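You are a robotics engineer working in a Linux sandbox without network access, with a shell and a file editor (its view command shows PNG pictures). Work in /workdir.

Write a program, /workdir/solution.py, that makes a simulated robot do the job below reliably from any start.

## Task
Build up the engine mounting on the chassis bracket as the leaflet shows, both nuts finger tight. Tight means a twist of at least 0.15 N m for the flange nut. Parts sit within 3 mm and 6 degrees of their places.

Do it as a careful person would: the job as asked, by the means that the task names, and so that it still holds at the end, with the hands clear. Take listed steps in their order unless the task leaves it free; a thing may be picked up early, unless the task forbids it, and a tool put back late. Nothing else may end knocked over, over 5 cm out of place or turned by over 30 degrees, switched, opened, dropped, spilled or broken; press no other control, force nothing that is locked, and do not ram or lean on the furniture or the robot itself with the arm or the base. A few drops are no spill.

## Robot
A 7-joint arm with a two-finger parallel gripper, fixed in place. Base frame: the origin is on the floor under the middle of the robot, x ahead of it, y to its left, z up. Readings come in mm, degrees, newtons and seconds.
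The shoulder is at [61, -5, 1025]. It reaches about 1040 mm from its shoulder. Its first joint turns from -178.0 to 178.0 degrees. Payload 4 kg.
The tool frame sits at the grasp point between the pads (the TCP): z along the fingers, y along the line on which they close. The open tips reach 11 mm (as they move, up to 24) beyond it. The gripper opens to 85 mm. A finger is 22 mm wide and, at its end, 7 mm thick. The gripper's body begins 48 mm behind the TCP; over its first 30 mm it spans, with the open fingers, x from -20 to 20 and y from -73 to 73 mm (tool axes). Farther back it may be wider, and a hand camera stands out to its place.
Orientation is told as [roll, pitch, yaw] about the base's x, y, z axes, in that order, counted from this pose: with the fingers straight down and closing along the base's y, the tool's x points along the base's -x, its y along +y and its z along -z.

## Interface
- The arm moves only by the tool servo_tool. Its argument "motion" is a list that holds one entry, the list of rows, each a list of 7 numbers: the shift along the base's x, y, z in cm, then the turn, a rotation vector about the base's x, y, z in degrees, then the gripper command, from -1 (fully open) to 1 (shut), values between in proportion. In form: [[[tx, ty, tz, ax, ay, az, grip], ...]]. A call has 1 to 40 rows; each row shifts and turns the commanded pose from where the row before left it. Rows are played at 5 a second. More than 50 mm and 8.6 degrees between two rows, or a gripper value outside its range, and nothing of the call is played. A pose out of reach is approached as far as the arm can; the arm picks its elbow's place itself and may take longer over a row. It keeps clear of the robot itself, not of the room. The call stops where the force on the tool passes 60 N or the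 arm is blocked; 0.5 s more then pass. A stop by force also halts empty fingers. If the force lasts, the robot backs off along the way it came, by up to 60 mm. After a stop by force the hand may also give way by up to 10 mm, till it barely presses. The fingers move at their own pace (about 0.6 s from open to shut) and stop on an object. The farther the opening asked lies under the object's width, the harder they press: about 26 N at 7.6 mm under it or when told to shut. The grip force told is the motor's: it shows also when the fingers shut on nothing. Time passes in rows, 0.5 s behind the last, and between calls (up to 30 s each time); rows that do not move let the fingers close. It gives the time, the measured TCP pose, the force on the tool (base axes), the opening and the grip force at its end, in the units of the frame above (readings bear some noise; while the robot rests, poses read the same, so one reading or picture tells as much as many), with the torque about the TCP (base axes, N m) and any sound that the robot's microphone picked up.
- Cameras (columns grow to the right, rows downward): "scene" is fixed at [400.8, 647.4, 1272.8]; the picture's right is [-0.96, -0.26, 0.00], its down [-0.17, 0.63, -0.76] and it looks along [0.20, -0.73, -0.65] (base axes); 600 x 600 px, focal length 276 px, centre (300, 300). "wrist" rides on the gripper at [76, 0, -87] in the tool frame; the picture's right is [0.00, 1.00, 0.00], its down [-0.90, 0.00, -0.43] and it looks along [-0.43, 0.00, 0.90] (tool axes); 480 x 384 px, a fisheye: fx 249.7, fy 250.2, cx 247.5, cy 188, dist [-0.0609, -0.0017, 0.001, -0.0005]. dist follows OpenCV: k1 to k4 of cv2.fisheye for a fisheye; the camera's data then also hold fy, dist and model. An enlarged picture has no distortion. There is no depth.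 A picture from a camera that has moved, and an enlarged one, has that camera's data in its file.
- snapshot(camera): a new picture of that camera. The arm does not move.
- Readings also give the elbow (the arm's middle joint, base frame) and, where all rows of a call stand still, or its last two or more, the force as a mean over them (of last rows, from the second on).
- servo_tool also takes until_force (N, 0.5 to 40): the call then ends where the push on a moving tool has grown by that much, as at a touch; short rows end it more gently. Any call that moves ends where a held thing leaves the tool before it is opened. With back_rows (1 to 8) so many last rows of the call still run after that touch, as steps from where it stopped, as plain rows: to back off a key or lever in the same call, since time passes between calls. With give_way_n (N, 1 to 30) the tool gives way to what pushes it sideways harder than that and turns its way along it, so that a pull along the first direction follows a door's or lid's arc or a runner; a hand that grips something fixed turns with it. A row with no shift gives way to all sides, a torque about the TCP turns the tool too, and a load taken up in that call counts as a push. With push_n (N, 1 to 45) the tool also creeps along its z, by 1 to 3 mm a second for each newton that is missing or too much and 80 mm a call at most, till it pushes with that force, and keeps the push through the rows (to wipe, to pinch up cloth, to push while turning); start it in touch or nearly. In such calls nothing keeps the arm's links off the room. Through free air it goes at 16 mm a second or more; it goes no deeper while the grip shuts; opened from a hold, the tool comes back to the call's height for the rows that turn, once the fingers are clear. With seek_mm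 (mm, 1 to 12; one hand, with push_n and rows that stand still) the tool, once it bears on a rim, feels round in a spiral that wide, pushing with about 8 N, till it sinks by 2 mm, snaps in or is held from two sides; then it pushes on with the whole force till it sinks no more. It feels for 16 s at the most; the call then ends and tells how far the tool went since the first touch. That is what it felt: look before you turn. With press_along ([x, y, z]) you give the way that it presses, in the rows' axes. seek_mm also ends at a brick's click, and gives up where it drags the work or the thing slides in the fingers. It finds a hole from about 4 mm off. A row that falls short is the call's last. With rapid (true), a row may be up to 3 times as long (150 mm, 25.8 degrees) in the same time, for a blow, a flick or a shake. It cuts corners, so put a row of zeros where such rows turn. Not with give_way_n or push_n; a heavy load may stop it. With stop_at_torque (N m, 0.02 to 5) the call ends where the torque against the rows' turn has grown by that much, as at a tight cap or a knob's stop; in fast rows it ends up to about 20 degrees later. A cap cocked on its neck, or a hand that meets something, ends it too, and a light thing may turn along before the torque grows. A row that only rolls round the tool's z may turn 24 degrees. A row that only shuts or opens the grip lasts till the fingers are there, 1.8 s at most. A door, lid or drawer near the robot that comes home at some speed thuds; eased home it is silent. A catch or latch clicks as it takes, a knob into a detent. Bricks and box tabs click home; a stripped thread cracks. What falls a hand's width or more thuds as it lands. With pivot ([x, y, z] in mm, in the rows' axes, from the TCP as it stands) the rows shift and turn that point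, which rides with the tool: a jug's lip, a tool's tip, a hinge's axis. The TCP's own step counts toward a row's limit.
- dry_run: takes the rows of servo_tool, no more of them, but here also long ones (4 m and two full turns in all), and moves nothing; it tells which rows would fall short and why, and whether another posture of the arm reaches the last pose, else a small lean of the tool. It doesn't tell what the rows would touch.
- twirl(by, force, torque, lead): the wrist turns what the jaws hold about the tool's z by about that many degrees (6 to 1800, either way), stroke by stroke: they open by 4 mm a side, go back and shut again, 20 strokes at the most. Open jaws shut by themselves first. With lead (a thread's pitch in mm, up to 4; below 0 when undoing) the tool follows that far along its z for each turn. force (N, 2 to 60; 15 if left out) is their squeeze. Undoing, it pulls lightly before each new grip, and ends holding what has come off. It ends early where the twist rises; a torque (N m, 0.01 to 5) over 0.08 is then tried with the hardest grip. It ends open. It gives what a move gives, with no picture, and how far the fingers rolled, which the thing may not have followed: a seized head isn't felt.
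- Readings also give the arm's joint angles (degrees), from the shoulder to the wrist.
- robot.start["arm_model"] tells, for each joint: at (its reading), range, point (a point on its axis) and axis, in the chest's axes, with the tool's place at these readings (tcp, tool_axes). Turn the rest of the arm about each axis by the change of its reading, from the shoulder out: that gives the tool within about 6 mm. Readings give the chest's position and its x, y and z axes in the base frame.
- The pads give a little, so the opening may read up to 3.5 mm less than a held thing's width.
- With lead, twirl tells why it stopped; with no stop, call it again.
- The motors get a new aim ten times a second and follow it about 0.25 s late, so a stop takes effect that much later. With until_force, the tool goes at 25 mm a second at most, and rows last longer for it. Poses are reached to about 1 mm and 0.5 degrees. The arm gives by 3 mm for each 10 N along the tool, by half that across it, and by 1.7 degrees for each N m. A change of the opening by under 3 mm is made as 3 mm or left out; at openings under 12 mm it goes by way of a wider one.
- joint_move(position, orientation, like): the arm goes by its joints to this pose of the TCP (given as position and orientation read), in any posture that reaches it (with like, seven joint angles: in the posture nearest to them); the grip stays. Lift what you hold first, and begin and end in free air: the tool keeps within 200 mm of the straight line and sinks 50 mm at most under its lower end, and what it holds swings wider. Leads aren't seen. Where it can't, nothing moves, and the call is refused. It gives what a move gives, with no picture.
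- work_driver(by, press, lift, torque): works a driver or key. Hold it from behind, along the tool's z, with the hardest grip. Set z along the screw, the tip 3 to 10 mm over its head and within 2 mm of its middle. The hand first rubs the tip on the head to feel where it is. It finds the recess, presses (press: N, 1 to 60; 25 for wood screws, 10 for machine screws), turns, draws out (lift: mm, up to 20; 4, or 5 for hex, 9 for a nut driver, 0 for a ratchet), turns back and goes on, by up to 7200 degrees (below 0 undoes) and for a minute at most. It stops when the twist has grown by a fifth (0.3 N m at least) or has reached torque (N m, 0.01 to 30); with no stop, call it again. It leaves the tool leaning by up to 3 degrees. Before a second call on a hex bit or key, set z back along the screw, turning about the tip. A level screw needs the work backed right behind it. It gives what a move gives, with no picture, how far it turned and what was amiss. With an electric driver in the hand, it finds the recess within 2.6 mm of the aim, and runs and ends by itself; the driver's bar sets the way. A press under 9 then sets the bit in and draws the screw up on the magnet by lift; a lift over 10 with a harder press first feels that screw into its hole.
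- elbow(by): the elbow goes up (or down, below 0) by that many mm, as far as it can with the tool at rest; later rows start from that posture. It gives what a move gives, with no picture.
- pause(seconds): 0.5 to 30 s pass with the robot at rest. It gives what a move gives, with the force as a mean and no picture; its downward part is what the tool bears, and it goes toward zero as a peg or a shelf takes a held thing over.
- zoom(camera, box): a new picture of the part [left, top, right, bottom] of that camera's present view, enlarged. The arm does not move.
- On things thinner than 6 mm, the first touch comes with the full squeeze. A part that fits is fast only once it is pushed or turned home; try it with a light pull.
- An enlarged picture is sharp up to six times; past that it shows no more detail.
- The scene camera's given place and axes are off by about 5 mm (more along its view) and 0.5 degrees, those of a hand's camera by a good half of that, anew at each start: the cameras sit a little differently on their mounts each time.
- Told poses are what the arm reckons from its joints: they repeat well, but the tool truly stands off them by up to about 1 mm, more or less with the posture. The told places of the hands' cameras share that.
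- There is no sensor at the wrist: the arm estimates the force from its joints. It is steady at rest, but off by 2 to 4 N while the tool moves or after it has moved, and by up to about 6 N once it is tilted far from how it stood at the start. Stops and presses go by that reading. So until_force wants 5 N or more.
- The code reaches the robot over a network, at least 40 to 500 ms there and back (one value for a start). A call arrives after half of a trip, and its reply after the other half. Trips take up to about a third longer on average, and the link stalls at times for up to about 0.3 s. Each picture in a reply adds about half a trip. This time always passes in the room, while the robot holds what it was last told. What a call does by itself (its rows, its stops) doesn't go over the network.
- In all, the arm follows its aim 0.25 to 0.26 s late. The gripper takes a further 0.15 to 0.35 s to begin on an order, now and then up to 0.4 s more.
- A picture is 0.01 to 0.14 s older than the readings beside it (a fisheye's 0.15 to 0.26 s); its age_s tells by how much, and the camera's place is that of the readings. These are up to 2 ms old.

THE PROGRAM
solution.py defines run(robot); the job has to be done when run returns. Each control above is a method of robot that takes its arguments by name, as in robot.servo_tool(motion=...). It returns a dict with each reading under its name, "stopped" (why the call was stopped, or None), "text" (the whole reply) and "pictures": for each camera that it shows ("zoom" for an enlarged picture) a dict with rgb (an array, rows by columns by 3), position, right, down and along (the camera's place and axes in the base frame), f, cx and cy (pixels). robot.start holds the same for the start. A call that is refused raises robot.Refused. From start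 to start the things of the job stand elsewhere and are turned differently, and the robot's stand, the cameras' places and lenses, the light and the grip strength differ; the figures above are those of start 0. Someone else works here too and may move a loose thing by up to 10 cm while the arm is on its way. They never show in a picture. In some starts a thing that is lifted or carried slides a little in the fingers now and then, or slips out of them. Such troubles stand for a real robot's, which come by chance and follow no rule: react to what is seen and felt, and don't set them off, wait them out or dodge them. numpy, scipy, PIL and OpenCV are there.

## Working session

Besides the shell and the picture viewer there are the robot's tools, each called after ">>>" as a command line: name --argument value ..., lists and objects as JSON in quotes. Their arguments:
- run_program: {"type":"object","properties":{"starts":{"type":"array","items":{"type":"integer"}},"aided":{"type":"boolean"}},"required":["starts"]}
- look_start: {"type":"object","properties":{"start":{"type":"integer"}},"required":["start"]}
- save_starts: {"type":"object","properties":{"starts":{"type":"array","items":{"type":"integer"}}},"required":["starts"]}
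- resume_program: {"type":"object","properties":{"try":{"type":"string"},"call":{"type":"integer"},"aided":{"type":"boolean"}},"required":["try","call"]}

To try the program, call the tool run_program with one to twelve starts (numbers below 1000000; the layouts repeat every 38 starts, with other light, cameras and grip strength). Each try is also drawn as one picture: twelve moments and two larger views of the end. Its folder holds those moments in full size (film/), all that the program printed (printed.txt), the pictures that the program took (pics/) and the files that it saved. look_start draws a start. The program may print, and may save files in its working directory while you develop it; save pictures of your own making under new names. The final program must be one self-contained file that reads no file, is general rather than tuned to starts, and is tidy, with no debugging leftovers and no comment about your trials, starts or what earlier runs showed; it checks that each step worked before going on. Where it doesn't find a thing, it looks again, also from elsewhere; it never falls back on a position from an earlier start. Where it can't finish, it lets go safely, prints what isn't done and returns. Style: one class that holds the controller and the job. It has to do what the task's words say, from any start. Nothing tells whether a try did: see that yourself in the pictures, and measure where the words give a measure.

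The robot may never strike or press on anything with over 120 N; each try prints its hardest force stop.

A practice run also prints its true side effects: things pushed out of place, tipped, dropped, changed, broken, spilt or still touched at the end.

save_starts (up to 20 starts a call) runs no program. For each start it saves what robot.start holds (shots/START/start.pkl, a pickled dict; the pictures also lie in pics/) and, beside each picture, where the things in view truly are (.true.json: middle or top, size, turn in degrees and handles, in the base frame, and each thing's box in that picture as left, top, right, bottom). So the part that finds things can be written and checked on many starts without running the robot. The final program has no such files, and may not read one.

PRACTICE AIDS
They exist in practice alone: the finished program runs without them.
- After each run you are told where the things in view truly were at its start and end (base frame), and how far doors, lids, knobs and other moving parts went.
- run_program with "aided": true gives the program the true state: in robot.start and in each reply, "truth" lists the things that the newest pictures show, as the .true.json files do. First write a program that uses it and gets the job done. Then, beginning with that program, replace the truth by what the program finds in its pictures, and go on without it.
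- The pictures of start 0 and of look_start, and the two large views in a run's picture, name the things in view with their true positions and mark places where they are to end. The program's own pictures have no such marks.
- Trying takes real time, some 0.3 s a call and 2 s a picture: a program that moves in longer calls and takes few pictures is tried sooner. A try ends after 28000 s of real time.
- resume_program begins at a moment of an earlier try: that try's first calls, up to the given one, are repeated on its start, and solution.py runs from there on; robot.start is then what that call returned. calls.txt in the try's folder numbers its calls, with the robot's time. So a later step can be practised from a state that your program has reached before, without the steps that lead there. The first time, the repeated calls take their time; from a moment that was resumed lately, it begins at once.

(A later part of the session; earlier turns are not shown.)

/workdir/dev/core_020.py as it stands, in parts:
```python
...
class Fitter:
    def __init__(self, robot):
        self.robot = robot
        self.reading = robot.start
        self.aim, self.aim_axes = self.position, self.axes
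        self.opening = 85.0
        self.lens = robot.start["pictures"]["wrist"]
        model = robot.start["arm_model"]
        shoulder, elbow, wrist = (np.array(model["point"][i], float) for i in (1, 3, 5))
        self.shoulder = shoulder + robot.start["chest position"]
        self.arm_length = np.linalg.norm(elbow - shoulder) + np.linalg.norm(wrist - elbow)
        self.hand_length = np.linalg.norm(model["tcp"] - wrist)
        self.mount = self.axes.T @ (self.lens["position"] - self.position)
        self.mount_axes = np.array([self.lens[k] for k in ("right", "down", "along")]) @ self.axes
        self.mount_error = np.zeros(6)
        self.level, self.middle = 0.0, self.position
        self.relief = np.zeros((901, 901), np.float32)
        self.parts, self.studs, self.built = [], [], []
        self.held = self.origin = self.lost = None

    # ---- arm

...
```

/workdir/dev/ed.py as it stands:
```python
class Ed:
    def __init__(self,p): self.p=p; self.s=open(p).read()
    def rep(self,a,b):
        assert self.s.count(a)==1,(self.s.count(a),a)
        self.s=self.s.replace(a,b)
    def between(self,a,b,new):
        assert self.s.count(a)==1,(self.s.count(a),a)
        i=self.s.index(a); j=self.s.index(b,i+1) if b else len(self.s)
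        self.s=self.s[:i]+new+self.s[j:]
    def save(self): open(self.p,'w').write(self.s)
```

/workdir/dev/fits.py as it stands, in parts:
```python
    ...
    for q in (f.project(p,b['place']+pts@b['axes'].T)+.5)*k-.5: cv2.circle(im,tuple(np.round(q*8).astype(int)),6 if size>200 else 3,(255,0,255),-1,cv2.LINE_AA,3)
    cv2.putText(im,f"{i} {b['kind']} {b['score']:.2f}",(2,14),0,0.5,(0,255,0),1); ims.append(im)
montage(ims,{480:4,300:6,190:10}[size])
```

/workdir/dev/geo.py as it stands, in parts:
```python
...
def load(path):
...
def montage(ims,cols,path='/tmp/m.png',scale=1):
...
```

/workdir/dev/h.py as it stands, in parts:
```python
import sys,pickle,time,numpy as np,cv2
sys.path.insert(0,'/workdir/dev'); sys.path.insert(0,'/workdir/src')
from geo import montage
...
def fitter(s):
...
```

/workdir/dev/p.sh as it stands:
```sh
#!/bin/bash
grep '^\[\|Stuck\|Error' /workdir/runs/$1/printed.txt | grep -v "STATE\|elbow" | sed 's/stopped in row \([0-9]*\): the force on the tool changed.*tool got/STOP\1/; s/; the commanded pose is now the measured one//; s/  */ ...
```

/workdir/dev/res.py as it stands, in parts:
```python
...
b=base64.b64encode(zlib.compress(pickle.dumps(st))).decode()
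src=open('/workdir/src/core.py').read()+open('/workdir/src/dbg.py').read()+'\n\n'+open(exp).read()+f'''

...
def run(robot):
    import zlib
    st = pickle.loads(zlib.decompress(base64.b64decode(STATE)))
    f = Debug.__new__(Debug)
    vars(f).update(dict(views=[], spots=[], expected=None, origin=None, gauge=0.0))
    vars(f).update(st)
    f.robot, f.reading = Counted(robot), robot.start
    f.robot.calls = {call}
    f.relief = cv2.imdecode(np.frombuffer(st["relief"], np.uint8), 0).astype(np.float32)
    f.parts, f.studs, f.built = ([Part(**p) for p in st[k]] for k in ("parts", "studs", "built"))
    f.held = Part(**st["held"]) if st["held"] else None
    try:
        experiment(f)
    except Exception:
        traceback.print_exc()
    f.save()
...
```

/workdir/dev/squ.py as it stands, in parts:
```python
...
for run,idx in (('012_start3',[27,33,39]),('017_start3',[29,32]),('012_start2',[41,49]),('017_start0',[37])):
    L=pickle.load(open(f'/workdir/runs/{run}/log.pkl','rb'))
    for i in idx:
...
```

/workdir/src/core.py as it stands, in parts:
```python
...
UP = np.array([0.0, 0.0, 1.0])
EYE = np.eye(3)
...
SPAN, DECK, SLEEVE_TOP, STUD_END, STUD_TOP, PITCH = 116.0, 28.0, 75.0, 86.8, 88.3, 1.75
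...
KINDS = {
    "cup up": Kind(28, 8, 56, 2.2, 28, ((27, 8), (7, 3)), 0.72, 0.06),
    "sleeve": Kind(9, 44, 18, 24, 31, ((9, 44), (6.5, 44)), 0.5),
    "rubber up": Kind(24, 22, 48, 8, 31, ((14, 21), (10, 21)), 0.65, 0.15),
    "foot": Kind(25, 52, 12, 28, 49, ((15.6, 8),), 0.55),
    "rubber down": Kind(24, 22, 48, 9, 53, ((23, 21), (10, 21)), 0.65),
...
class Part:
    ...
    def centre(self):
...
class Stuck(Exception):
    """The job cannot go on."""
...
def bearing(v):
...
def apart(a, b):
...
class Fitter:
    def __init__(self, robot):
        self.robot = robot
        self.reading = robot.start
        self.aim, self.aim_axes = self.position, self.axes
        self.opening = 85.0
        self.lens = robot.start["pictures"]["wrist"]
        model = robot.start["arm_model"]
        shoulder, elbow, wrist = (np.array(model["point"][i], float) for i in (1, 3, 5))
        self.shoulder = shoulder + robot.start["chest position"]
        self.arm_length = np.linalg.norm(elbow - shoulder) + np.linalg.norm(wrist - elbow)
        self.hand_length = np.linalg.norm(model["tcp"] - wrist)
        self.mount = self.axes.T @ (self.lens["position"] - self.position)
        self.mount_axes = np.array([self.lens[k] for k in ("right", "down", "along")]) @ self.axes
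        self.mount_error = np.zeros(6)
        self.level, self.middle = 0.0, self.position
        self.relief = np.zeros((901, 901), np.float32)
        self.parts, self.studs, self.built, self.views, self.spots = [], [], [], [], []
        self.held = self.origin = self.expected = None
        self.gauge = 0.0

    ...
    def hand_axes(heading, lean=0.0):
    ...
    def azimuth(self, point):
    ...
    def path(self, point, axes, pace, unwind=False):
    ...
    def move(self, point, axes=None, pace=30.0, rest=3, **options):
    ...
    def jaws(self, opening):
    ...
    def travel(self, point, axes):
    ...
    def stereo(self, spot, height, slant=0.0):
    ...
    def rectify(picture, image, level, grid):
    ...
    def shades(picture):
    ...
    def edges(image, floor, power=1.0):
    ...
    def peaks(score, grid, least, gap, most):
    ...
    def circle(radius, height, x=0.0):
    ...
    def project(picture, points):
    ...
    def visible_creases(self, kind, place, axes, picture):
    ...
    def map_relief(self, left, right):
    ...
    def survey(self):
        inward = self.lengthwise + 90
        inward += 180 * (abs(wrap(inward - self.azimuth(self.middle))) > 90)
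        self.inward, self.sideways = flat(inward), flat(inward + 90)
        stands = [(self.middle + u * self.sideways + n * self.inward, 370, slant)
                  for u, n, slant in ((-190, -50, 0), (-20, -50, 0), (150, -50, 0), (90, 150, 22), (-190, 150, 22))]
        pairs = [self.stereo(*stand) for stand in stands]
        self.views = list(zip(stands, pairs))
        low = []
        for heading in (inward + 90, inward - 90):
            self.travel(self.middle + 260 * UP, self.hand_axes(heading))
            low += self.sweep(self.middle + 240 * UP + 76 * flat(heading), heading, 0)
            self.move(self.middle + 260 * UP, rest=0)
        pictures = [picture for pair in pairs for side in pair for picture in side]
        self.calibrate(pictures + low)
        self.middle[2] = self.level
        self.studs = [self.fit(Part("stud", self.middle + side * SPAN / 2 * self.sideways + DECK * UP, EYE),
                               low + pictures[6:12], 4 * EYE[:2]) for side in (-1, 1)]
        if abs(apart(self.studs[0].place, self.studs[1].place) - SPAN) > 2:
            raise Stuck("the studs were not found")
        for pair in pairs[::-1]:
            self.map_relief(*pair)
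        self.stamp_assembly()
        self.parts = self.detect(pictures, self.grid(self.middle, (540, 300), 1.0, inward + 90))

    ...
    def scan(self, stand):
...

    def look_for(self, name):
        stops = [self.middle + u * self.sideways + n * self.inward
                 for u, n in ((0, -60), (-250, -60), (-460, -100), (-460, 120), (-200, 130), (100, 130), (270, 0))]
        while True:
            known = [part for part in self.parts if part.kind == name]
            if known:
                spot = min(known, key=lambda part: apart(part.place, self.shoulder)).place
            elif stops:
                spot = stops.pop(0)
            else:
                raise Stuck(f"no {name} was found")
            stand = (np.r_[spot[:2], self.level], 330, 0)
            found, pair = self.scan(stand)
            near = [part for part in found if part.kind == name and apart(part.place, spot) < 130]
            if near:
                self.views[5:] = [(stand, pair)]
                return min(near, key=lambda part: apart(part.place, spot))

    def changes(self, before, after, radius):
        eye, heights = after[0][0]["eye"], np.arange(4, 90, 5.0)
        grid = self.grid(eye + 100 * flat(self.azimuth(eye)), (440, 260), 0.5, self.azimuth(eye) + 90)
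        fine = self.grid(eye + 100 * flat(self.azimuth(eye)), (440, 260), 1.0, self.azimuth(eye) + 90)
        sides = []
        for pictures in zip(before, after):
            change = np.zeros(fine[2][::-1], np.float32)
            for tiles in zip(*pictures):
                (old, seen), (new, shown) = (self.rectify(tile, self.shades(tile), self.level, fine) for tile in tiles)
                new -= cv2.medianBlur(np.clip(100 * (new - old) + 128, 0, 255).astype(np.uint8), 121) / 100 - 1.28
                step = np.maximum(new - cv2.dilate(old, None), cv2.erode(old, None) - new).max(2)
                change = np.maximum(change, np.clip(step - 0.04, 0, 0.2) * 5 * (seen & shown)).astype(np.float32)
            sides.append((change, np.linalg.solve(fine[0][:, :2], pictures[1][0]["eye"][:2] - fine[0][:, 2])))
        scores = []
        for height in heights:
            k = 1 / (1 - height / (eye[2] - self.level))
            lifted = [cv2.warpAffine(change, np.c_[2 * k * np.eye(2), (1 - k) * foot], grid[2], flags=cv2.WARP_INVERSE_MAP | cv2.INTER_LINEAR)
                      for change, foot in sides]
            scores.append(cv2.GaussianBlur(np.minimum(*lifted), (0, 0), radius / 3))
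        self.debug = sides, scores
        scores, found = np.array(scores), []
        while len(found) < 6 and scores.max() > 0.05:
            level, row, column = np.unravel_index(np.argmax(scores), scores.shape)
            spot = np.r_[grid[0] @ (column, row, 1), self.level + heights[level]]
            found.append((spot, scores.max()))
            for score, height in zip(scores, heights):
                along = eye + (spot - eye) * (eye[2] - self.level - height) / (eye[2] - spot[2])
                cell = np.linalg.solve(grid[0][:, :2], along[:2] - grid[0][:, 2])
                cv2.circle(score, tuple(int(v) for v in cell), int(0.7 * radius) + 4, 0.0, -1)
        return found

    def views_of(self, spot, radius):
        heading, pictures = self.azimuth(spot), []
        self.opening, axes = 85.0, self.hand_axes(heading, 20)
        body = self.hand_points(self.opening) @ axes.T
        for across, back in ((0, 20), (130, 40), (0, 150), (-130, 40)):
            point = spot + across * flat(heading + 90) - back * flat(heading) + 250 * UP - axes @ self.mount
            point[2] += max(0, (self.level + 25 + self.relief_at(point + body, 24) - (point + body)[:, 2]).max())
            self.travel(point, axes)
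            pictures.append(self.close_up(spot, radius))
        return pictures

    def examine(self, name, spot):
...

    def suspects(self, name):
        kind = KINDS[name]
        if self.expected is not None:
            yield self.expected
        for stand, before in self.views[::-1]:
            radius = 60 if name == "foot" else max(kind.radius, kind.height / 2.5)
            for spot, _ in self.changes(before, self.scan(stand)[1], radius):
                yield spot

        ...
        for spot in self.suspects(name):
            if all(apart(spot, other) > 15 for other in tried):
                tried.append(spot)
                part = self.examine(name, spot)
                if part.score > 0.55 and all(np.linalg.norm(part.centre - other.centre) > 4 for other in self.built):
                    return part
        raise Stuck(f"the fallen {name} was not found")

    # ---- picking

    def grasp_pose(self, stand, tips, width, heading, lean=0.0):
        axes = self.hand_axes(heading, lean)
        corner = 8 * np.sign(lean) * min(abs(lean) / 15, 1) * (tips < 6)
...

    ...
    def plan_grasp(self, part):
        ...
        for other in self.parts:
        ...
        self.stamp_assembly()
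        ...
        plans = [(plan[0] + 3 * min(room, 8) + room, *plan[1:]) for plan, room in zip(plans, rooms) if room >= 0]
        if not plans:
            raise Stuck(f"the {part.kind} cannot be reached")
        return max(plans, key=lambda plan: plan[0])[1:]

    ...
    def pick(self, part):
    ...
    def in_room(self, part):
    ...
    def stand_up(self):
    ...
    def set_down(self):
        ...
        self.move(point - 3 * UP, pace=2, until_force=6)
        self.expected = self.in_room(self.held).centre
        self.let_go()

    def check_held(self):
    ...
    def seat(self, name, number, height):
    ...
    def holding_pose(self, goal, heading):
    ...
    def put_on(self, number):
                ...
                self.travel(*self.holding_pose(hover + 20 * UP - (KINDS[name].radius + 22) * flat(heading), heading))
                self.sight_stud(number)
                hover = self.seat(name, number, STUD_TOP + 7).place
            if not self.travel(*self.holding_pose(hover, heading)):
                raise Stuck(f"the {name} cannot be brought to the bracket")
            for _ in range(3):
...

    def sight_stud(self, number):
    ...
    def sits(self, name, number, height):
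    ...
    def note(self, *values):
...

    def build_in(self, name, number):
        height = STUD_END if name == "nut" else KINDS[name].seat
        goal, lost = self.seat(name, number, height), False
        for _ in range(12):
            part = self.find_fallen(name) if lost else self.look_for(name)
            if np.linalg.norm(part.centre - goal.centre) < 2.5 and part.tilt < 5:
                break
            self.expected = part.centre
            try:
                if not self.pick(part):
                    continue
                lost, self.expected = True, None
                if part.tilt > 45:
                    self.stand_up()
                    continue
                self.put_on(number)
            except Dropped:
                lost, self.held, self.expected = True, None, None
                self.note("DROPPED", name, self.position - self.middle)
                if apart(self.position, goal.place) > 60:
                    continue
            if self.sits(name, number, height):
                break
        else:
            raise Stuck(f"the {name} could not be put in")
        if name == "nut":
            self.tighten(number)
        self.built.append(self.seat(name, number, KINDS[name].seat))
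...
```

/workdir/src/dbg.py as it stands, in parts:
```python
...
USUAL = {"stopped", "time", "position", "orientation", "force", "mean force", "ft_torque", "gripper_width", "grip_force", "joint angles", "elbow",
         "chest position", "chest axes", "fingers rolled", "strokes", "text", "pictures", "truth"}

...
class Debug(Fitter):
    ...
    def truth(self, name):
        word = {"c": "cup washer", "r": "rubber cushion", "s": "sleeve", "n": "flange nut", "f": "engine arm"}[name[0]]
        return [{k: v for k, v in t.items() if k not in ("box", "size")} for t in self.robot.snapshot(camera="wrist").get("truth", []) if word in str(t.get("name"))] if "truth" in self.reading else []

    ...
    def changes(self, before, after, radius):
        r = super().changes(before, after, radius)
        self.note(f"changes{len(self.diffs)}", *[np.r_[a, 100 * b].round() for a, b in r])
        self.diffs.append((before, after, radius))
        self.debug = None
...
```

>>> resume_program --try "020_start10" --call 65 --aided true

```text
start 10: the program ran to its end; ended at 296 s after 154 calls; force stops 0; side effects: none; picture: runs/021_start10/film.png
truly, at the start (base frame, mm): 
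truly, at the end (base frame, mm): 
eeve [750.13 187.58 723.58] -> [782.12 224.2  720.81] tilt 84.56 score 0.21 cpu 10.03
[177] FAIL the fallen sleeve was not found
[177] TRIAL cup up 0 -10 60 0
[177] STATE 139 look_for cup up
[191] detect rubber_down(247,-123)0.87 foot(6,-139)0.80
[198] detect cup_up(-147,-134)0.96 cup_down(-237,-42)0.98 rubber_up(-160,-35)0.87 foot(6,-139)0.86 rubber_down(-267,-138)0.85 nut(-51,-155)0.56
[198] plan cup up [594.29  42.59 719.58] tilt 0.0 reach 533 twist 5 (0, 56, 16)
[206]   fit2 cup up 0.92 shift [ 0.3  -0.15  0.  ] turn [0. 0. 0.] w 72.5
[216]   jaws 0 55.6 38.1 [0.3, -1.2, -0.9]
[216]   fit3 cup up 0.89 shift [-0.06  0.73  0.  ] turn [0. 0. 0.] w 55.6
[226]   jaws 85 84.8 0.0 [2.0, -5.2, -1.9]
[232] detect cup_down(-237,-42)0.98 rubber_up(-160,-35)0.87 foot(6,-139)0.87 rubber_down(-267,-138)0.84 nut(-51,-155)0.57
[232] changes1 [573. 254. 724.  79.] [593.  40. 724.  77.] [581. 208. 724.  23.] [533. 271. 729.  22.] [549.  37. 729.  20.] [618. 239. 724.  18.]
[extra] snapshot {'taken': ''}
[247] exam4 cup up [573.4  253.63 723.58] -> [573.81 234.69 751.47] tilt 0.38 score 0.91 cpu 15.54
[247] plan cup up [573.83 234.71 747.47] tilt 0.38 reach 564 twist -27 (0, 56, 16)
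[262]   fit4 cup up 0.94 shift [-0.01 -0.17  0.  ] turn [0. 0. 0.] w 72.5
[273]   jaws 0 55.2 38.5 [-0.4, -1.2, 3.0]
[273]   fit5 cup up 0.89 shift [ 0.11  0.35 -0.  ] turn [0. 0. 0.] w 55.2
[276]   fit6 cup up 0.9 shift [ 0.12 -0.28 -0.44] turn [-0.12 -0.37 -0.  ] w 55.2
[276] set_down [594.4   42.7  742.28] lean 0.55 tilt 0.0
[287]   jaws 68.2 68.9 0.0 [0.7, -3.5, -1.5]
[290] TRIAL nut 130 -40 50 45
[290] STATE 210 look_for nut
[295] detect cup_up(-147,-134)0.91 cup_up(155,-52)0.87 foot(6,-139)0.86 rubber_down(248,-122)0.86 rubber_down(-267,-138)0.80 nut(-48,-156)0.59 nut(60,-121)0.56
Traceback (most recent call last):
  File "solution.py", line 1352, in run
    experiment(f)
    ~~~~~~~~~~^^^
  File "solution.py", line 1332, in experiment
    trial(f, "nut", 130, -40, 50, 45)
    ~~~~~^^^^^^^^^^^^^^^^^^^^^^^^^^^^
  File "solution.py", line 1291, in trial
    if f.pick(f.look_for(name)):
       ~~~~~~^^^^^^^^^^^^^^^^^^
  File "solution.py", line 880, in pick
    point, axes, self.gauge, gap = self.plan_grasp(part)
                                   ~~~~~~~~~~~~~~~^^^^^^
  File "solution.py", line 1209, in plan_grasp
    r = super().plan_grasp(part)
  File "solution.py", line 871, in plan_grasp
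    raise Stuck(f"the {part.kind} cannot be reached")
<run_path>.Stuck: the nut cannot be reached
```

```bash
cd /workdir && dev/p.sh 021_start10 300 | head -24; cat > dev/exams.py <<'EOF'
from h import *
run=sys.argv[1]
f=fitter(0); L=pickle.load(open(f'/workdir/runs/{run}/log.pkl','rb'))
idx=[int(a) for a in sys.argv[2:]] or range(len(L['exams']))
size=300 if len(idx)<=4 else 200
ims=[]
for i in idx:
    name,spot,pics,b,truth,_=L['exams'][i]
    for p in pics:
        im=cv2.resize(p['rgb'],(size,size),interpolation=cv2.INTER_AREA); k=size/np.array(p['rgb'].shape[1::-1])
        pts,_=f.visible_creases(b['kind'],b['place'],b['axes'],p)
        for q in (f.project(p,b['place']+pts@b['axes'].T)+.5)*k-.5: cv2.circle(im,tuple(np.round(q*8).astype(int)),4,(255,0,255),-1,cv2.LINE_AA,3)
        cv2.putText(im,f"{i} {b['kind']} {b['score']:.2f}",(2,14),0,0.5,(0,255,0),1); ims.append(im)
montage(ims,4 if len(idx)<=4 else 8)
EOF
cd dev; python exams.py 021_start10
```

```text
[67] TRIAL sleeve 130 -40 55 30
[74] detect cup_down(-237,-42)0.92 rubber_up(-160,-35)0.84 rubber_up(48,125)0.83 nut(-229,23)0.80 sleeve(-174,114)0.82 sleeve(-313,33)0.75
[74] plan sleeve [786.33 202.18 719.58] tilt 0.0 reach 752 twist 4 (15, 18, 16)
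[81] fit0 sleeve 0.82 shift [-0.36 -0.05 -0.09]  w 34.4
[92] jaws 0 17.6 37.4 [1.6, -0.4, 1.7]
[92] fit1 sleeve 0.81 shift [0.08 0.86 0.02]  w 17.6
[103] jaws 85 85.3 0.1 [2.2, -1.8, -0.1]
[110] detect cup_down(-237,-42)0.92 rubber_up(-160,-35)0.84 rubber_up(48,125)0.82 nut(-229,23)0.81 sleeve(-313,33)0.76
[110] changes0 [778. 199. 724. 39.] [804. 177. 724. 11.] [756. 221. 724. 10.] [750. 188. 724. 5.]
[extra] snapshot {'taken': ''}
[125] exam0 sleeve [778.13 198.53 723.58] -> [772.58 230.23 718.73] tilt 87.16 score 0.22 cpu 10.44
[extra] snapshot {'taken': ''}
[144] exam1 sleeve [803.74 177.26 723.58] -> [784.59 203.14 714.84] tilt 83.14 score 0.18 cpu 9.79
[extra] snapshot {'taken': ''}
[161] exam2 sleeve [756.34 221.01 723.58] -> [783.25 238.27 709.93] tilt 89.72 score 0.27 cpu 9.99
[extra] snapshot {'taken': ''}
[177] exam3 sleeve [750.13 187.58 723.58] -> [782.12 224.2 720.81] tilt 84.56 score 0.21 cpu 10.03
[177] FAIL the fallen sleeve was not found
[177] TRIAL cup up 0 -10 60 0
[191] detect rubber_down(247,-123)0.87 foot(6,-139)0.80
[198] detect cup_up(-147,-134)0.96 cup_down(-237,-42)0.98 rubber_up(-160,-35)0.87 foot(6,-139)0.86 rubber_down(-267,-138)0.85 nut(-51,-155)0.56
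[198] plan cup up [594.29 42.59 719.58] tilt 0.0 reach 533 twist 5 (0, 56, 16)
[206] fit2 cup up 0.92 shift [ 0.3 -0.15 0. ]  w 72.5
[216] jaws 0 55.6 38.1 [0.3, -1.2, -0.9]
```

View /tmp/m.png

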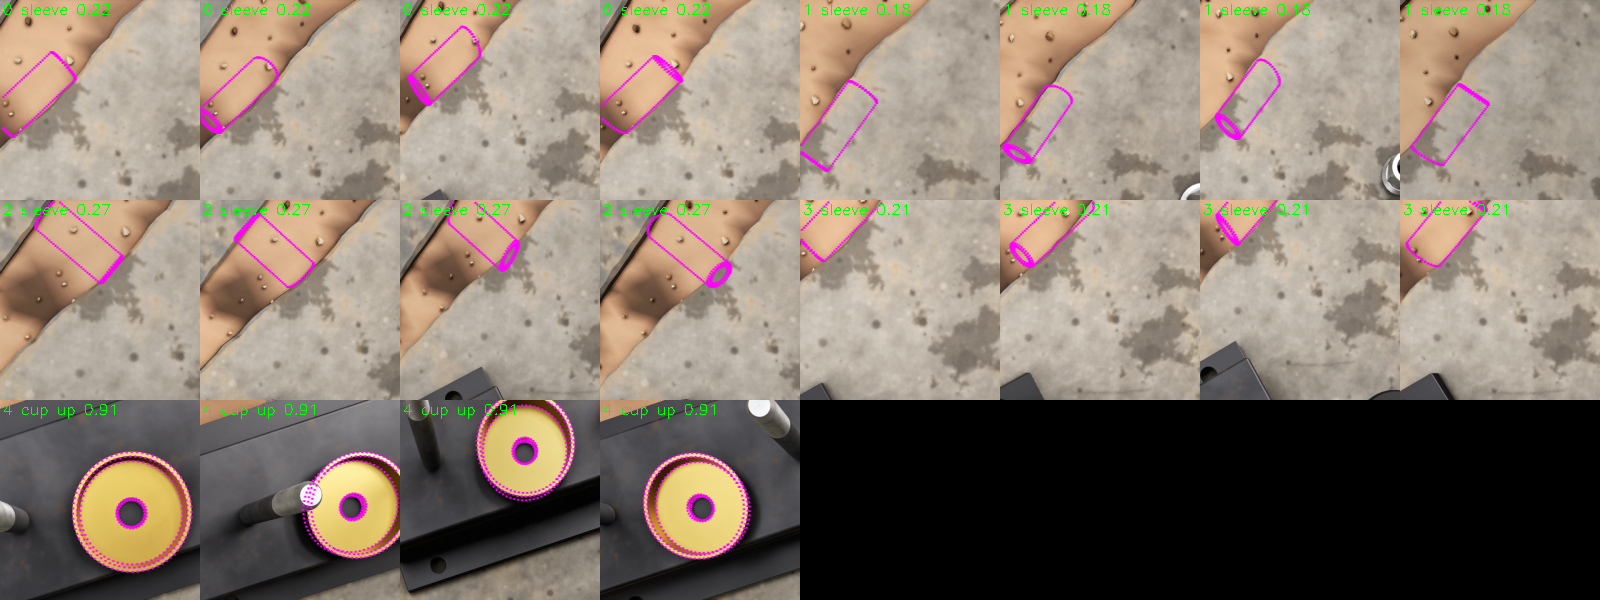

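```bash
cd /workdir && cat > /tmp/e4.py <<'EOF'
import sys; sys.path.insert(0,'/workdir/dev')
from ed import Ed
e=Ed('/workdir/src/core.py')
e.between('    def changes(self','    def views_of','''    def changes(self, before, after, radius):
        eye, base = after[0][0]["eye"], after[1][0]["eye"] - after[0][0]["eye"]
        grid = self.grid(eye, (520, 260), 1.0, bearing(base))
        sides = []
        for pictures in zip(before, after):
            fresh = np.zeros(grid[2][::-1], np.float32)
            for tiles in zip(*pictures):
                (old, seen), (new, shown) = (self.rectify(tile, self.shades(tile), self.level, grid) for tile in tiles)
                old, new = (np.sqrt(np.linalg.norm(self.edges(image, 0, 0), axis=2)) for image in (old, new))
                gain = np.clip(12 * (new - 1.3 * cv2.dilate(old, None) - 0.02), 0, 1)
                fresh = np.maximum(fresh, gain * cv2.erode(seen & shown, None))
            sides.append(cv2.GaussianBlur(fresh, (0, 0), 0.8))
        disc = cv2.getStructuringElement(cv2.MORPH_ELLIPSE, (2 * int(radius) + 5,) * 2).astype(np.float32)
        disc = cv2.GaussianBlur(np.pad(disc, 10), (0, 0), 4) / (6 * radius)
        scores = np.array([cv2.filter2D(sides[0] * np.roll(sides[1], shift, axis=1), -1, disc) for shift in range(13)])
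        found = []
        self.debug = sides
        for score, spot in self.peaks(scores.max(0), grid, max(0.03, 0.15 * scores.max()), 1.5 * radius, 5):
            column, row = np.round(np.linalg.solve(grid[0][:, :2], spot - grid[0][:, 2])).astype(int)
            shift = np.argmax(scores[:, row, column])
            spot = np.r_[spot, self.level]
            found.append((spot + shift / (shift + np.hypot(*base[:2])) * (eye - spot), score))
        return found

''')
e.save()
EOF
python /tmp/e4.py; cat > dev/diffs.py <<'EOF'
from h import *
run=sys.argv[1]
f=fitter(0); L=pickle.load(open(f'/workdir/runs/{run}/log.pkl','rb')); f.level=L['state']['level']
ims=[]
for i in [int(a) for a in sys.argv[2:]] or range(len(L['diffs'])):
    before,after,radius=L['diffs'][i]; t=time.time()
    r=f.changes(before,after,radius); print(i,time.time()-t,*[np.r_[a,100*b].round() for a,b in r])
    eye, base = after[0][0]["eye"], after[1][0]["eye"] - after[0][0]["eye"]
    grid = f.grid(eye, (520, 260), 1.0, bearing(base))
    im=np.zeros(grid[2][::-1]+(3,),np.uint8)
    for p in after[0][::-1]:
        t,seen=f.rectify(p,p['rgb'],f.level,grid); im[seen>0]=t[seen>0]
    d=np.dstack([f.debug[0],f.debug[1],0*f.debug[0]])
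    ims+=[cv2.resize(a[40:-40],None,fx=.75,fy=.75,interpolation=cv2.INTER_AREA) for a in (im,(255*d).astype(np.uint8))]
montage(ims,2)
EOF
cd dev; python diffs.py 021_start10; cd ..; python - <<'EOF'
import glob,re,collections,numpy as np
d=collections.defaultdict(list)
for p in glob.glob('runs/019*/printed.txt')+glob.glob('runs/020*/printed.txt'):
    L=[l for l in open(p) if l.startswith('[')]
    for a,b in zip(L,L[1:]):
        m=re.search(r'fit\d+ ([a-z ]+) ([-\d.]+) shift',b)
        if '] plan ' in a and m: d[m[1]].append(float(m[2]))
for k,v in d.items(): print(k,sorted(v)[:8],len(v))
EOF
```

```text
0 0.706157922744751
1 0.5528464317321777 [584. 228. 753. 434.] [562. 259. 753. 306.] [589. 190. 753. 200.] [600. 262. 753. 199.] [546. 225. 753. 157.]
cup up [0.07, 0.86, 0.86, 0.87, 0.88, 0.88, 0.89, 0.9] 29
sleeve [0.79, 0.81, 0.81, 0.81, 0.82, 0.82, 0.83, 0.83] 26
rubber up [0.77, 0.78, 0.81, 0.83, 0.84, 0.85, 0.86, 0.86] 27
foot [0.85, 0.85, 0.86, 0.87, 0.87, 0.87, 0.87, 0.88] 13
rubber down [0.09, 0.56, 0.62, 0.71, 0.72, 0.72, 0.73, 0.73] 29
cup down [0.05, 0.89, 0.91, 0.92, 0.92, 0.92, 0.93, 0.93] 28
nut [0.1, 0.59, 0.62, 0.64, 0.64, 0.64, 0.66, 0.66] 26
```

View /tmp/m.png

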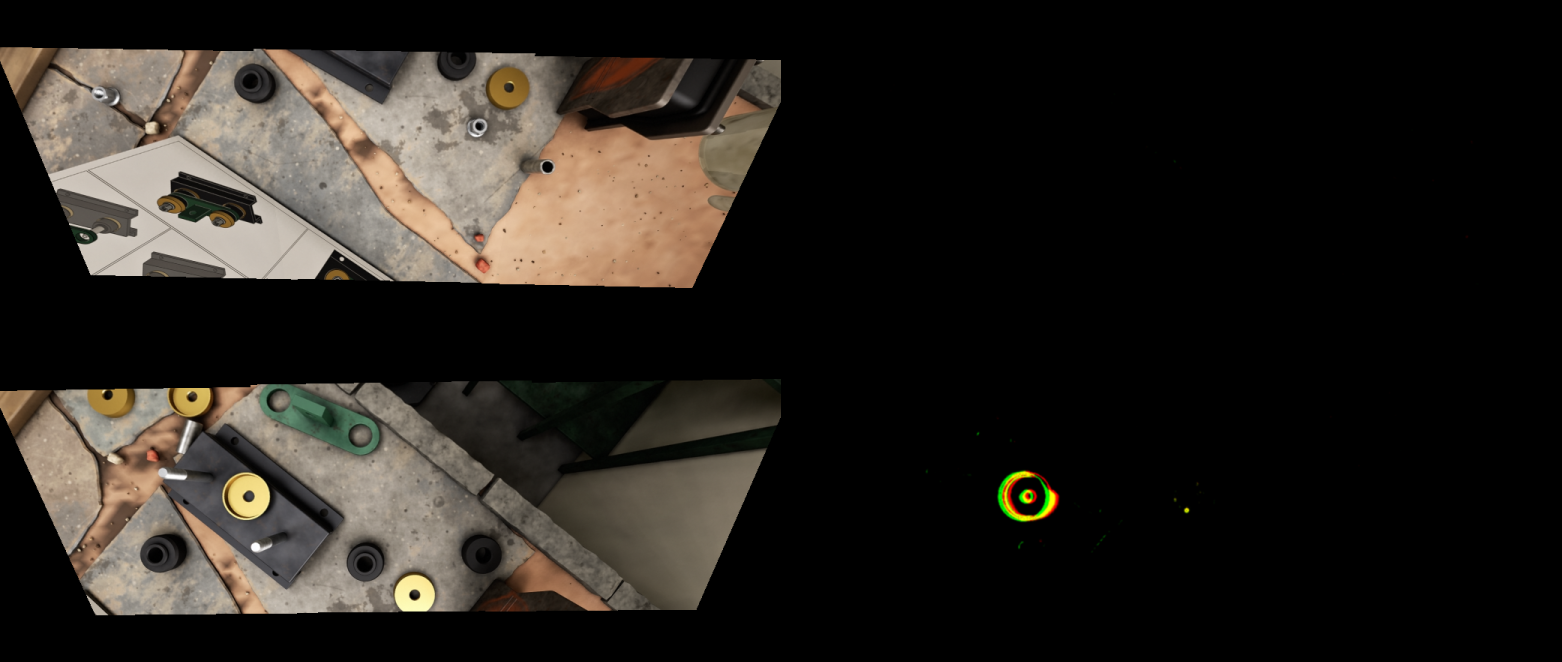

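```bash
cd /workdir && cat > /tmp/e5.py <<'EOF'
import sys; sys.path.insert(0,'/workdir/dev')
from ed import Ed
e=Ed('/workdir/src/core.py')
e.rep("def changes(self, before, after, radius):","def changes(self, before, after):")
e.between('        disc = cv2.getStructuringElement(cv2.MORPH_ELLIPSE, (2 * int(radius)','    def views_of','''        overlaps = np.array([sides[0] * np.roll(sides[1], shift, axis=1) for shift in range(13)])
        marked = (overlaps.max(0) > 0.2).astype(np.uint8)
        count, labels = cv2.connectedComponents(cv2.dilate(marked, np.ones((11, 11), np.uint8)))
        found = []
        self.debug = sides
        for label in range(1, count):
            rows, columns = np.nonzero((labels == label) & (marked > 0))
            weights = overlaps[:, rows, columns].sum(1)
            spot = np.r_[grid[0] @ (*cv2.minEnclosingCircle(np.c_[columns, rows].astype(np.int32))[0], 1), self.level]
            share = np.argmax(weights) / (np.argmax(weights) + np.hypot(*base[:2]))
            found.append((weights.max(), spot + share * (eye - spot)))
        found.sort(key=lambda entry: -entry[0])
        return [(spot, weight) for weight, spot in found[:5] if weight > 12]

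''')
e.between('    def suspects(self','    # ---- picking','''    def suspects(self, near):
        yield from [spot for spot in self.hints if apart(spot, near) < 20]
        order = sorted(self.views[1:], key=lambda view: apart(view[0][0], near))
        for stand, before in self.views[:1] + order:
            spots = [spot for spot, _ in self.changes(before, self.scan(stand)[1])]
            yield from sorted(spots, key=lambda spot: apart(spot, near))
            yield from self.hints

    def find_fallen(self, name, near):
        tried = []
        for spot in self.suspects(near):
            if all(np.linalg.norm(spot - other) > 12 for other in tried):
                tried.append(spot)
                part = self.examine(name, spot)
                if part.score > 0.55 and all(np.linalg.norm(part.centre - other.centre) > 4 for other in self.built):
                    self.scan((np.r_[part.centre[:2], self.level], 330, 0))
                    return part
        return self.look_for(name)

''')
e.rep("((-190, -50, 0), (-20, -50, 0), (150, -50, 0), (90, 150, 22), (-190, 150, 22))","((-20, -50, 0), (-190, -50, 0), (-190, 150, 22), (90, 150, 22), (150, -50, 0))")
e.rep("low + pictures[6:12]","low + pictures[:6]")
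e.rep('''        for pair in pairs[::-1]:
            self.map_relief(*pair)''','''        for number in (2, 3, 4, 1, 0):
            self.map_relief(*pairs[number])''')
e.between('    def look_for(self','    def changes','''    def look_for(self, name):
        def trust(part):
            return part.score - 0.3 * sum(apart(part.place, spot) < 10 for spot in self.misses)

        stops = [self.middle + u * self.sideways + n * self.inward
                 for u, n in ((0, -60), (-250, -60), (-460, -100), (-460, 120), (-200, 130), (100, 130), (270, 0))]
        while True:
            known = [part for part in self.parts if part.kind == name and trust(part) > 0]
            if known:
                spot = max(known, key=trust).place
            elif stops:
                spot = stops.pop(0)
            else:
                raise Stuck(f"no {name} was found")
            found, _ = self.scan((np.r_[spot[:2], self.level], 330, 0))
            near = [part for part in found if part.kind == name and apart(part.place, spot) < 130 and trust(part) > 0]
            if near:
                return max(near, key=trust)

''')
e.rep('''        self.parts, self.studs, self.built, self.views, self.spots = [], [], [], [], []
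        self.held = self.origin = self.expected = None
''','''        self.parts, self.studs, self.built = [], [], []
        self.views, self.spots, self.hints, self.misses = [], [], [], []
        self.held = self.origin = None
''')
e.rep('''        if not plans:
            raise Stuck(f"the {part.kind} cannot be reached")
        return max(plans, key=lambda plan: plan[0])[1:]''','''        return max(plans, key=lambda plan: plan[0])[1:] if plans else None''')
e.rep('''        point, axes, self.gauge, gap = self.plan_grasp(part)
''','''        plan = self.plan_grasp(part)
        if not plan:
            return False
        point, axes, self.gauge, gap = plan
''')
e.rep('''        self.expected = self.in_room(self.held).centre
''','''        self.hints = [self.in_room(self.held).centre]
''')
e.between('    def build_in(self','        if name == "nut":\n            self.tighten','''    def build_in(self, name, number):
        height = STUD_END if name == "nut" else KINDS[name].seat
        goal, lost = self.seat(name, number, height), None
        for _ in range(12):
            part = self.look_for(name) if lost is None else self.find_fallen(name, lost)
            if np.linalg.norm(part.centre - goal.centre) < 2.5 and part.tilt < 5:
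                break
            self.hints = [part.centre]
            try:
                if not self.pick(part):
                    self.misses.append(part.place)
                    lost = None if lost is None else part.centre
                    continue
                if part.tilt > 45:
                    self.stand_up()
                    lost = self.hints[0]
                    continue
                self.put_on(number)
            except Dropped:
                self.held = None
                self.note("DROPPED", name, self.position - self.middle)
            lost = self.position
            if apart(lost, goal.place) < 60 and self.sits(name, number, height):
                break
        else:
            raise Stuck(f"the {name} could not be put in")
''')
e.rep('''            self.sight_stud(number)

    def stand_back''','''            self.sight_stud(number)
        self.views[0] = self.views[0][0], self.stereo(*self.views[0][0])

    def stand_back''')
e.save()
e=Ed('/workdir/src/dbg.py')
e.rep('''        r = super().plan_grasp(part)
''','''        r = super().plan_grasp(part)
        if not r:
            self.note("FAIL no plan", part.kind, part.place, part.tilt)
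            return r
''')
e.rep("def changes(self, before, after, radius):\n        r = super().changes(before, after, radius)","def changes(self, before, after):\n        r = super().changes(before, after)")
e.rep("np.r_[a, 100 * b].round()","np.r_[a, b].round()")
e.rep("(before, after, radius))","(before, after))")
e.rep('if "truth" in self.reading else []','if "truth" in self.robot.start or "truth" in self.reading else []')
e.rep('"fingers rolled", "strokes",','"fingers rolled", "strokes", "taken",')
e.save()
e=Ed('/workdir/dev/res.py')
e.rep("expected=None, ","hints=[], misses=[], ")
e.save()
e=Ed('/workdir/dev/diffs.py')
e.rep("before,after,radius=L['diffs'][i]","before,after=L['diffs'][i][:2]")
e.rep("(before,after,radius)","(before,after)"); e.rep("100*b","b")
e.save()
EOF
python /tmp/e5.py; (cd dev; python diffs.py 021_start10)
cat > exp/drop_lib.py <<'EOF'
def trial(f, name, u, n, height, lean, twist=0):
    f.note("TRIAL", name, u, n, height, lean)
    if not f.views:
        stands = [(f.middle + a * f.sideways + b * f.inward, 370, slant) for a, b, slant in ((-20, -50, 0), (-190, -50, 0), (-190, 150, 22), (90, 150, 22), (150, -50, 0))]
        f.views = [(s, f.stereo(*s)) for s in stands]
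    f.views[0] = f.views[0][0], f.stereo(*f.views[0][0])
    try:
        for _ in range(3):
            part = f.look_for(name)
            f.hints = [part.centre]
            if f.pick(part):
                break
            f.misses.append(part.place)
        home = f.spots[-1]
        spot = f.middle + u * f.sideways + n * f.inward + height * UP
        axes = f.hand_axes(f.azimuth(spot) + twist, lean)
        f.travel(spot - axes @ f.held.centre, axes)
        f.held = None
        f.jaws(f.width + 30)
    except Dropped:
        f.note("DROPPED", name, f.position - f.middle)
        f.held = None
    lost = f.position
    steps = []
    try:
        for _ in range(7):
            part = f.find_fallen(name, lost)
            steps.append(round(part.tilt))
            f.hints = [part.centre]
            try:
                if not f.pick(part):
                    lost = part.centre
                    steps.append("miss")
                    continue
                if part.tilt > 45:
                    f.stand_up()
                    lost = f.hints[0]
                    continue
                f.move(f.aim + 10 * UP)
                f.check_held()
                f.origin = f.holding_pose(home, f.azimuth(home))
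                f.set_down()
                f.parts.append(Part(name, home, EYE, 0.9))
                f.summary.append(f"ok {name} {steps}")
                return
            except Dropped:
                f.note("DROPPED", name, f.position - f.middle)
                f.held, lost = None, f.position
        f.summary.append(f"too many {name} {steps}")
    except Stuck as e:
        f.note("FAIL", str(e))
EOF
cat exp/drop_lib.py > exp/drop1.py; cat >> exp/drop1.py <<'EOF'


def experiment(f):
    trial(f, "sleeve", 130, -40, 55, 30)
    trial(f, "nut", 130, 40, 50, 55)
    trial(f, "rubber up", 0, -42, 80, 0)
    trial(f, "cup up", 40, -85, 70, 0)
    print(f.summary)
EOF
python dev/res.py 020_start10 65 exp/drop1.py
```

```text
0 0.36254239082336426
1 0.28646254539489746 [ 575.  232.  753. 1342.] [613.  46. 720.  17.]
```

>>> resume_program --try "020_start10" --call 65 --aided true

```text
start 10: the program ran to its end; ended at 939 s after 576 calls; force stops 0; side effects: tile chip was pushed out of place; picture: runs/022_start10/film.png
truly, at the start (base frame, mm): 
truly, at the end (base frame, mm): 
-147,-134)0.95 cup_down(-237,-42)0.97 rubber_up(-160,-36)0.87 cup_up(156,-53)0.84 foot(6,-139)0.87 rubber_down(-267,-138)0.86 nut(-51,-155)0.56
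[837] plan cup up [594.42  42.54 719.58] tilt 0.0 reach 533 twist 85 (0, 56, 16)
[848]   fit34 cup up 0.93 shift [ 0.22 -0.15  0.  ] turn [0. 0. 0.] w 72.0
[856]   jaws 0 55.6 37.4 [-1.0, -2.8, -1.5]
[856]   fit35 cup up 0.9 shift [-0.01 -0.02  0.  ] turn [0. 0. 0.] w 55.6
[864]   jaws 85.6 85.3 0.1 [-1.8, -2.3, -1.2]
[870] detect cup_down(-237,-42)0.97 rubber_up(-160,-35)0.89 cup_down(237,15)0.93 cup_up(156,-53)0.87 rubber_up(47,125)0.83 rubber_down(-267,-138)0.88 foot(6,-139)0.82 nut(-228,22)0.76 nut(-47,-155)0.56
[870] changes3 [494. 205. 728. 718.]
[extra] servo_tool {'out of reach, approached as far as the arm can': 'row 5 (row 5: joint 4 at its end (1 is at the shoulder); short by 20.0 mm and 0.0 degrees)'}
[883]   short [321.15 121.02 870.78] [325.7 140.6 870.6] None [-9.3, 11.1, -42.7, 144.7, 52.9, 11.8, -56.0] [1.1, -1.7, -0.1]
[extra] servo_tool {'out of reach, approached as far as the arm can': 'row 1 (row 1: joint 4 at its end (1 is at the shoulder); short by 18.0 mm and 0.0 degrees)'}
[884]   short [321.15 121.02 870.78] [325.3 138.2 871.4] None [-20.1, 13.7, -55.5, 144.6, 62.0, 15.3, -65.1] [0.4, -1.9, 1.7]
[extra] servo_tool {'out of reach, approached as far as the arm can': 'row 1 (row 1: joint 4 at its end (1 is at the shoulder); short by 10.0 mm and 0.0 degrees)'}
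[885]   short [321.15 121.02 871.4 ] [324.9 129.7 871.9] None [-36.6, 32.2, -86.0, 144.9, 78.0, 38.6, -84.1] [0.0, -2.7, -1.7]
[889] exam8 cup up [493.59 205.43 727.9 ] -> [494.29 208.38 728.32] tilt 10.12 score 0.9 cpu 13.78
[extra] elbow {'out of reach, approached as far as the arm can': 'row 1'}
[907] detect cup_up(40,-85)0.95 cup_down(-237,-42)0.96 rubber_up(-160,-36)0.88 cup_up(156,-53)0.89 cup_down(237,15)0.94 rubber_down(248,-123)0.84 foot(6,-139)0.81 nut(62,-125)0.63 nut(-48,-155)0.51
[907] plan cup up [493.67 208.04 724.38] tilt 10.12 reach 480 twist 2 (-10, 56, 16)
[915]   fit36 cup up 0.9 shift [-0.31 -0.4   0.05] turn [0. 0. 0.] w 72.0
[923]   jaws 0 55.2 37.5 [0.2, -1.6, 0.3]
[923]   fit37 cup up 0.82 shift [-0.04  0.13  0.01] turn [0. 0. 0.] w 55.2
[926]   fit38 cup up 0.87 shift [ 0.53  0.1  -0.06] turn [ 0.16 -0.51  0.  ] w 55.2
[926] set_down [593.79  43.03 742.24] lean 0.72 tilt nan
[937]   jaws 68.2 68.9 0.0 [-2.0, -2.3, -0.8]
['ok sleeve [89, 0]', 'ok nut [104, 1]', 'ok rubber up [171, 180, 90, 0]', 'ok cup up [10]']
```

```bash
cd /workdir && dev/p.sh 022_start10 260 | grep -v "detect\|jaws" | head -90; cd dev; python exams.py 022_start10 0 1 2 3 4 5 6 7 8
```

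```text
[67] TRIAL sleeve 130 -40 55 30
[106] plan sleeve [830.04 47.44 719.58] tilt 0.0 reach 769 twist 126 (-26, 18, 16)
[extra] servo_tool {'out of reach, approached as far as the arm can': 'row 4 (row 4: joint 4 at its end (1 is at the shoulder); short by 4.0 mm and 6.0 degrees)'}
[110] short [823.1 55.7 953.53] [774.3 25.7 952.2] None [1.8, 70.0, 13.8, 2.3, -14.6, 104.3, 19.7] [-0.2, -1.3, 0.2]
[extra] servo_tool {'out of reach, approached as far as the arm can': 'row 1 (row 1: joint 4 at its end (1 is at the shoulder); short by 3.0 mm and 5.0 degrees)'}
[111] short [823.1 55.7 952.2] [773.2 26. 953.2] None [1.9, 69.6, 13.8, 3.2, -14.6, 103.9, 21.1] [1.1, -2.0, -0.5]
[extra] servo_tool {'out of reach, approached as far as the arm can': 'row 1 (row 1: joint 4 at its end (1 is at the shoulder); short by 3.0 mm and 4.0 degrees)'}
[112] short [823.1 55.7 953.2] [773.2 27. 952.1] None [2.0, 69.6, 13.7, 3.4, -14.6, 103.8, 22.3] [-0.1, -1.9, -1.2]
[117] plan sleeve [786.32 202.08 719.58] tilt 0.0 reach 752 twist 4 (15, 18, 16)
[123] fit0 sleeve 0.81 shift [-0.1 -0.28 -0.03]  w 34.4
[132] fit1 sleeve 0.82 shift [-0.2 0.65 -0.05]  w 17.6
[149] changes0 [482. 317. 728. 355.]
[164] exam0 sleeve [482.16 317.04 727.89] -> [481.77 320.69 728.03] tilt 89.33 score 0.71 cpu 10.52
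[177] plan sleeve [460.15 316.58 727.77] tilt 89.33 reach 511 twist -28 (55, 18, 9)
[187] fit2 sleeve 0.77 shift [ 0.08 -0.18 0.12] turn [-0.05 -0. 0.04] w 27.5
[198] fit3 sleeve 0.72 shift [-0.07 0.53 -0.1 ] turn [ 0.06 0. -0.04] w 18.1
[201] fit4 sleeve 0.72 shift [-0.69 0.25 0.41] turn [0.16 3.74 0. ] w 18.1
[201] set_down [779.16 188.47 758.41] lean -31.77 tilt 172.06
[extra] servo_tool {'out of reach, approached as far as the arm can': 'row 7 (row 7: joint 4 at its end (1 is at the shoulder); short by 1.0 mm and 3.0 degrees)'}
[222] short [727.92 184.01 885.48] [765.2 185.7 885.5] None [7.3, 76.9, 26.8, 1.5, -45.5, 100.6, -94.1] [0.6, -1.7, -1.0]
[extra] servo_tool {'out of reach, approached as far as the arm can': 'row 1 (row 1: joint 4 at its end (1 is at the shoulder); short by 1.0 mm and 3.0 degrees)'}
[223] short [727.92 184.01 885.5 ] [762.6 185.5 884.8] None [8.0, 76.4, 28.5, 2.5, -46.1, 100.7, -91.5] [1.1, -1.1, -0.4]
[extra] servo_tool {'out of reach, approached as far as the arm can': 'row 1 (row 1: joint 4 at its end (1 is at the shoulder); short by 1.0 mm and 3.0 degrees)'}
[224] short [727.92 184.01 885.48] [760.3 185.1 885.1] None [8.4, 76.3, 29.8, 2.3, -46.3, 101.2, -89.0] [0.5, -1.7, -0.2]
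[extra] servo_tool {'out of reach, approached as far as the arm can': 'row 2 (row 2: joint 4 at its end (1 is at the shoulder); short by 4.0 mm and 3.0 degrees)'}
[227] short [673.17 303.6 885.48] [749.9 195.3 885.1] None [10.8, 76.1, 42.0, 1.8, -55.4, 103.1, -83.1] [0.5, -2.5, 0.5]
[237] exam1 sleeve [787.48 201.24 742.61] -> [787.8 199.66 741.65] tilt 0.17 score 0.83 cpu 9.14
[252] plan sleeve [787.78 199.72 719.65] tilt 0.17 reach 753 twist -4 (15, 18, 16)
[258] fit5 sleeve 0.83 shift [-0.03 0.06 -0.01]  w 34.4
[265] fit6 sleeve 0.78 shift [-0.14 0.31 -0.04]  w 17.2
[268] fit7 sleeve 0.82 shift [ 0. 0.13 -0.47] turn [-0.41 -0.17 0. ] w 17.2
[268] set_down [780.22 200.52 769.06] lean 15.18 tilt nan
[278] TRIAL nut 130 40 50 55
[290] plan nut [762.21 98.99 719.58] tilt 0.0 reach 707 twist 112 (-10, 21, 16)
[300] fit8 nut 0.74 shift [-0.15 -0.44 0.03]  w 37.2
[312] fit9 nut 0.73 shift [ 0.26 -0.22 -0.05]  w 21.2
[324] unflip [55.8, 55.9, 24.1, 132.9, -169.9, 62.5, 157.3]
[350] changes1 [487. 390. 728. 244.]
[366] exam2 nut [486.59 389.97 727.8 ] -> [477.91 380.93 730.61] tilt 103.7 score 0.66 cpu 12.28
[380] plan nut [480.59 387.18 732.27] tilt 103.7 reach 573 twist 24 (55, 21, 16)
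[388] fit10 nut 0.61 shift [-0.15 -1.79 -0.2 ] turn [ 0.42 -0. -0.29] w 37.2
[397] fit11 nut 0.57 shift [ 0.09 -0.54 0.13] turn [-0.37 0. 0.26] w 22.1
[400] fit12 nut 0.7 shift [0.23 0.32 1.01] turn [-0.91 1.73 0. ] w 22.1
[400] fit13 nut 0.66 shift [-0.42 0.78 1.84] turn [-0.9 1.44 0. ] w 22.1
[400] fit14 nut 0.61 shift [-7.75 0.31 10.83] turn [-0.99 1.95 -0. ] w 22.1
[400] set_down [754.87 115.12 744.34] lean -42.0 tilt 8.3
[432] exam3 nut [760.35 98.73 731.04] -> [761.02 97.83 726.42] tilt 1.02 score 0.77 cpu 11.26
[446] plan nut [761.12 97.75 719.42] tilt 1.02 reach 706 twist 23 (5, 21, 16)
[453] fit15 nut 0.62 shift [-0.02 0.02 -0. ]  w 37.2
[464] fit16 nut 0.73 shift [1.23 1.1 0.14]  w 19.1
[467] fit17 nut 0.72 shift [-0.63 -0.48 0.34] turn [-0.07 -1.38 0. ] w 19.1
[467] set_down [758.16 98.77 752.23] lean 5.02 tilt nan
[478] TRIAL rubber up 0 -42 80 0
[491] plan rubber up [672.85 104.84 719.58] tilt 0.0 reach 620 twist -70 (0, 48, 16)
[500] fit18 rubber up 0.89 shift [-0.15 0.17 -0. ]  w 64.0
[509] fit19 rubber up 0.77 shift [ 0.08 -0.64 0. ] turn [ 0. 0. -0.] w 45.1
[522] changes2 [517. 163. 736. 628.]
[539] exam4 rubber up [517.27 163.32 735.61] -> [517.4 163.51 731.89] tilt 171.08 score 0.81 cpu 15.28
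[557] plan rubber up [518.89 164.33 742.75] tilt 171.08 reach 486 twist -13 (7, 48, 16)
[566] fit20 rubber up 0.85 shift [-0.13 0.12 -0.01]  w 64.0
[577] fit21 rubber up 0.8 shift [ 0.18 -0. 0.02]  w 45.6
[580] fit22 rubber up 0.8 shift [-0.2 -0.06 0.28] turn [-0.37 -0.79 -0. ] w 45.6
[580] set_down [672.03 96.82 757.69] lean -21.0 tilt 143.07
[610] exam5 rubber up [672.23 106.1 737.12] -> [673. 112.24 730.09] tilt 179.76 score 0.85 cpu 16.12
[626] plan rubber up [673. 112.28 741.09] tilt 179.76 reach 621 twist 38 (55, 48, 9)
[635] fit23 rubber up 0.82 shift [0. 0.13 0. ]  w 57.1
[646] fit24 rubber up 0.71 shift [ 0.1 -0.2 0.14] turn [ 0. -0. -0.] w 45.6
[649] fit25 rubber up 0.84 shift [ 0.24 0.16 -0.12] turn [-0.05 0.68 -0. ] w 45.6
[649] set_down [671.96 89.41 761.59] lean -33.6 tilt 92.0
[683] exam6 rubber up [674.53 105.15 743.83] -> [671.43 104.4 742.86] tilt 90.05 score 0.73 cpu 16.06
[699] plan rubber up [670.5 93.44 742.87] tilt 90.05 reach 615 twist 76 (-15, 48, 16)
[709] fit26 rubber up 0.84 shift [ 0.11 -0.14 -0.03] turn [0.02 0. 0.08] w 64.0
[717] fit27 rubber up 0.58 shift [ 0.05 0.29 -0.02] turn [0.12 0. 0.46] w 44.7
[720] fit28 rubber up 0.64 shift [ 0.62 -0.07 -0.79] turn [-0.6 0.1 0. ] w 44.7
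[720] fit29 rubber up 0.65 shift [ 0.7 -0.09 -0.95] turn [-0.46 0.01 -0. ] w 44.7
[720] fit30 rubber up 0.64 shift [ 0.62 -0.08 -0.8 ] turn [-0.57 0.09 0. ] w 44.7
[720] set_down [666.72 99.94 747.6 ] lean 50.0 tilt 24.94
[extra] servo_tool {'out of reach, approached as far as the arm can': 'row 9 (row 9: joint 5, 7 at its end (1 is at the shoulder); short by 3.0 mm and 7.0 degrees)'}
[755] exam7 rubber up [673.02 104.81 739.23] -> [670.84 102.58 730.36] tilt 0.34 score 0.91 cpu 20.56
[755] unflip [-22.4, 30.1, -20.9, 94.1, -176.2, -39.0, -159.3]
[796] plan rubber up [670.9 102.57 719.36] tilt 0.34 reach 617 twist -28 (0, 48, 16)
[804] fit31 rubber up 0.9 shift [-0.13 -0.24 -0. ]  w 64.5
[813] fit32 rubber up 0.7 shift [0.26 0.42 0. ]  w 45.1
[816] fit33 rubber up 0.79 shift [ 0.34 -0.04 -0.82] turn [ 0.03 -0.44 -0. ] w 45.1
[816] set_down [671.98 105.16 748.3 ] lean 0.3 tilt 0.0
[826] TRIAL cup up 40 -85 70 0
[837] plan cup up [594.42 42.54 719.58] tilt 0.0 reach 533 twist 85 (0, 56, 16)
[848] fit34 cup up 0.93 shift [ 0.22 -0.15 0. ]  w 72.0
[856] fit35 cup up 0.9 shift [-0.01 -0.02 0. ]  w 55.6
[870] changes3 [494. 205. 728. 718.]
```

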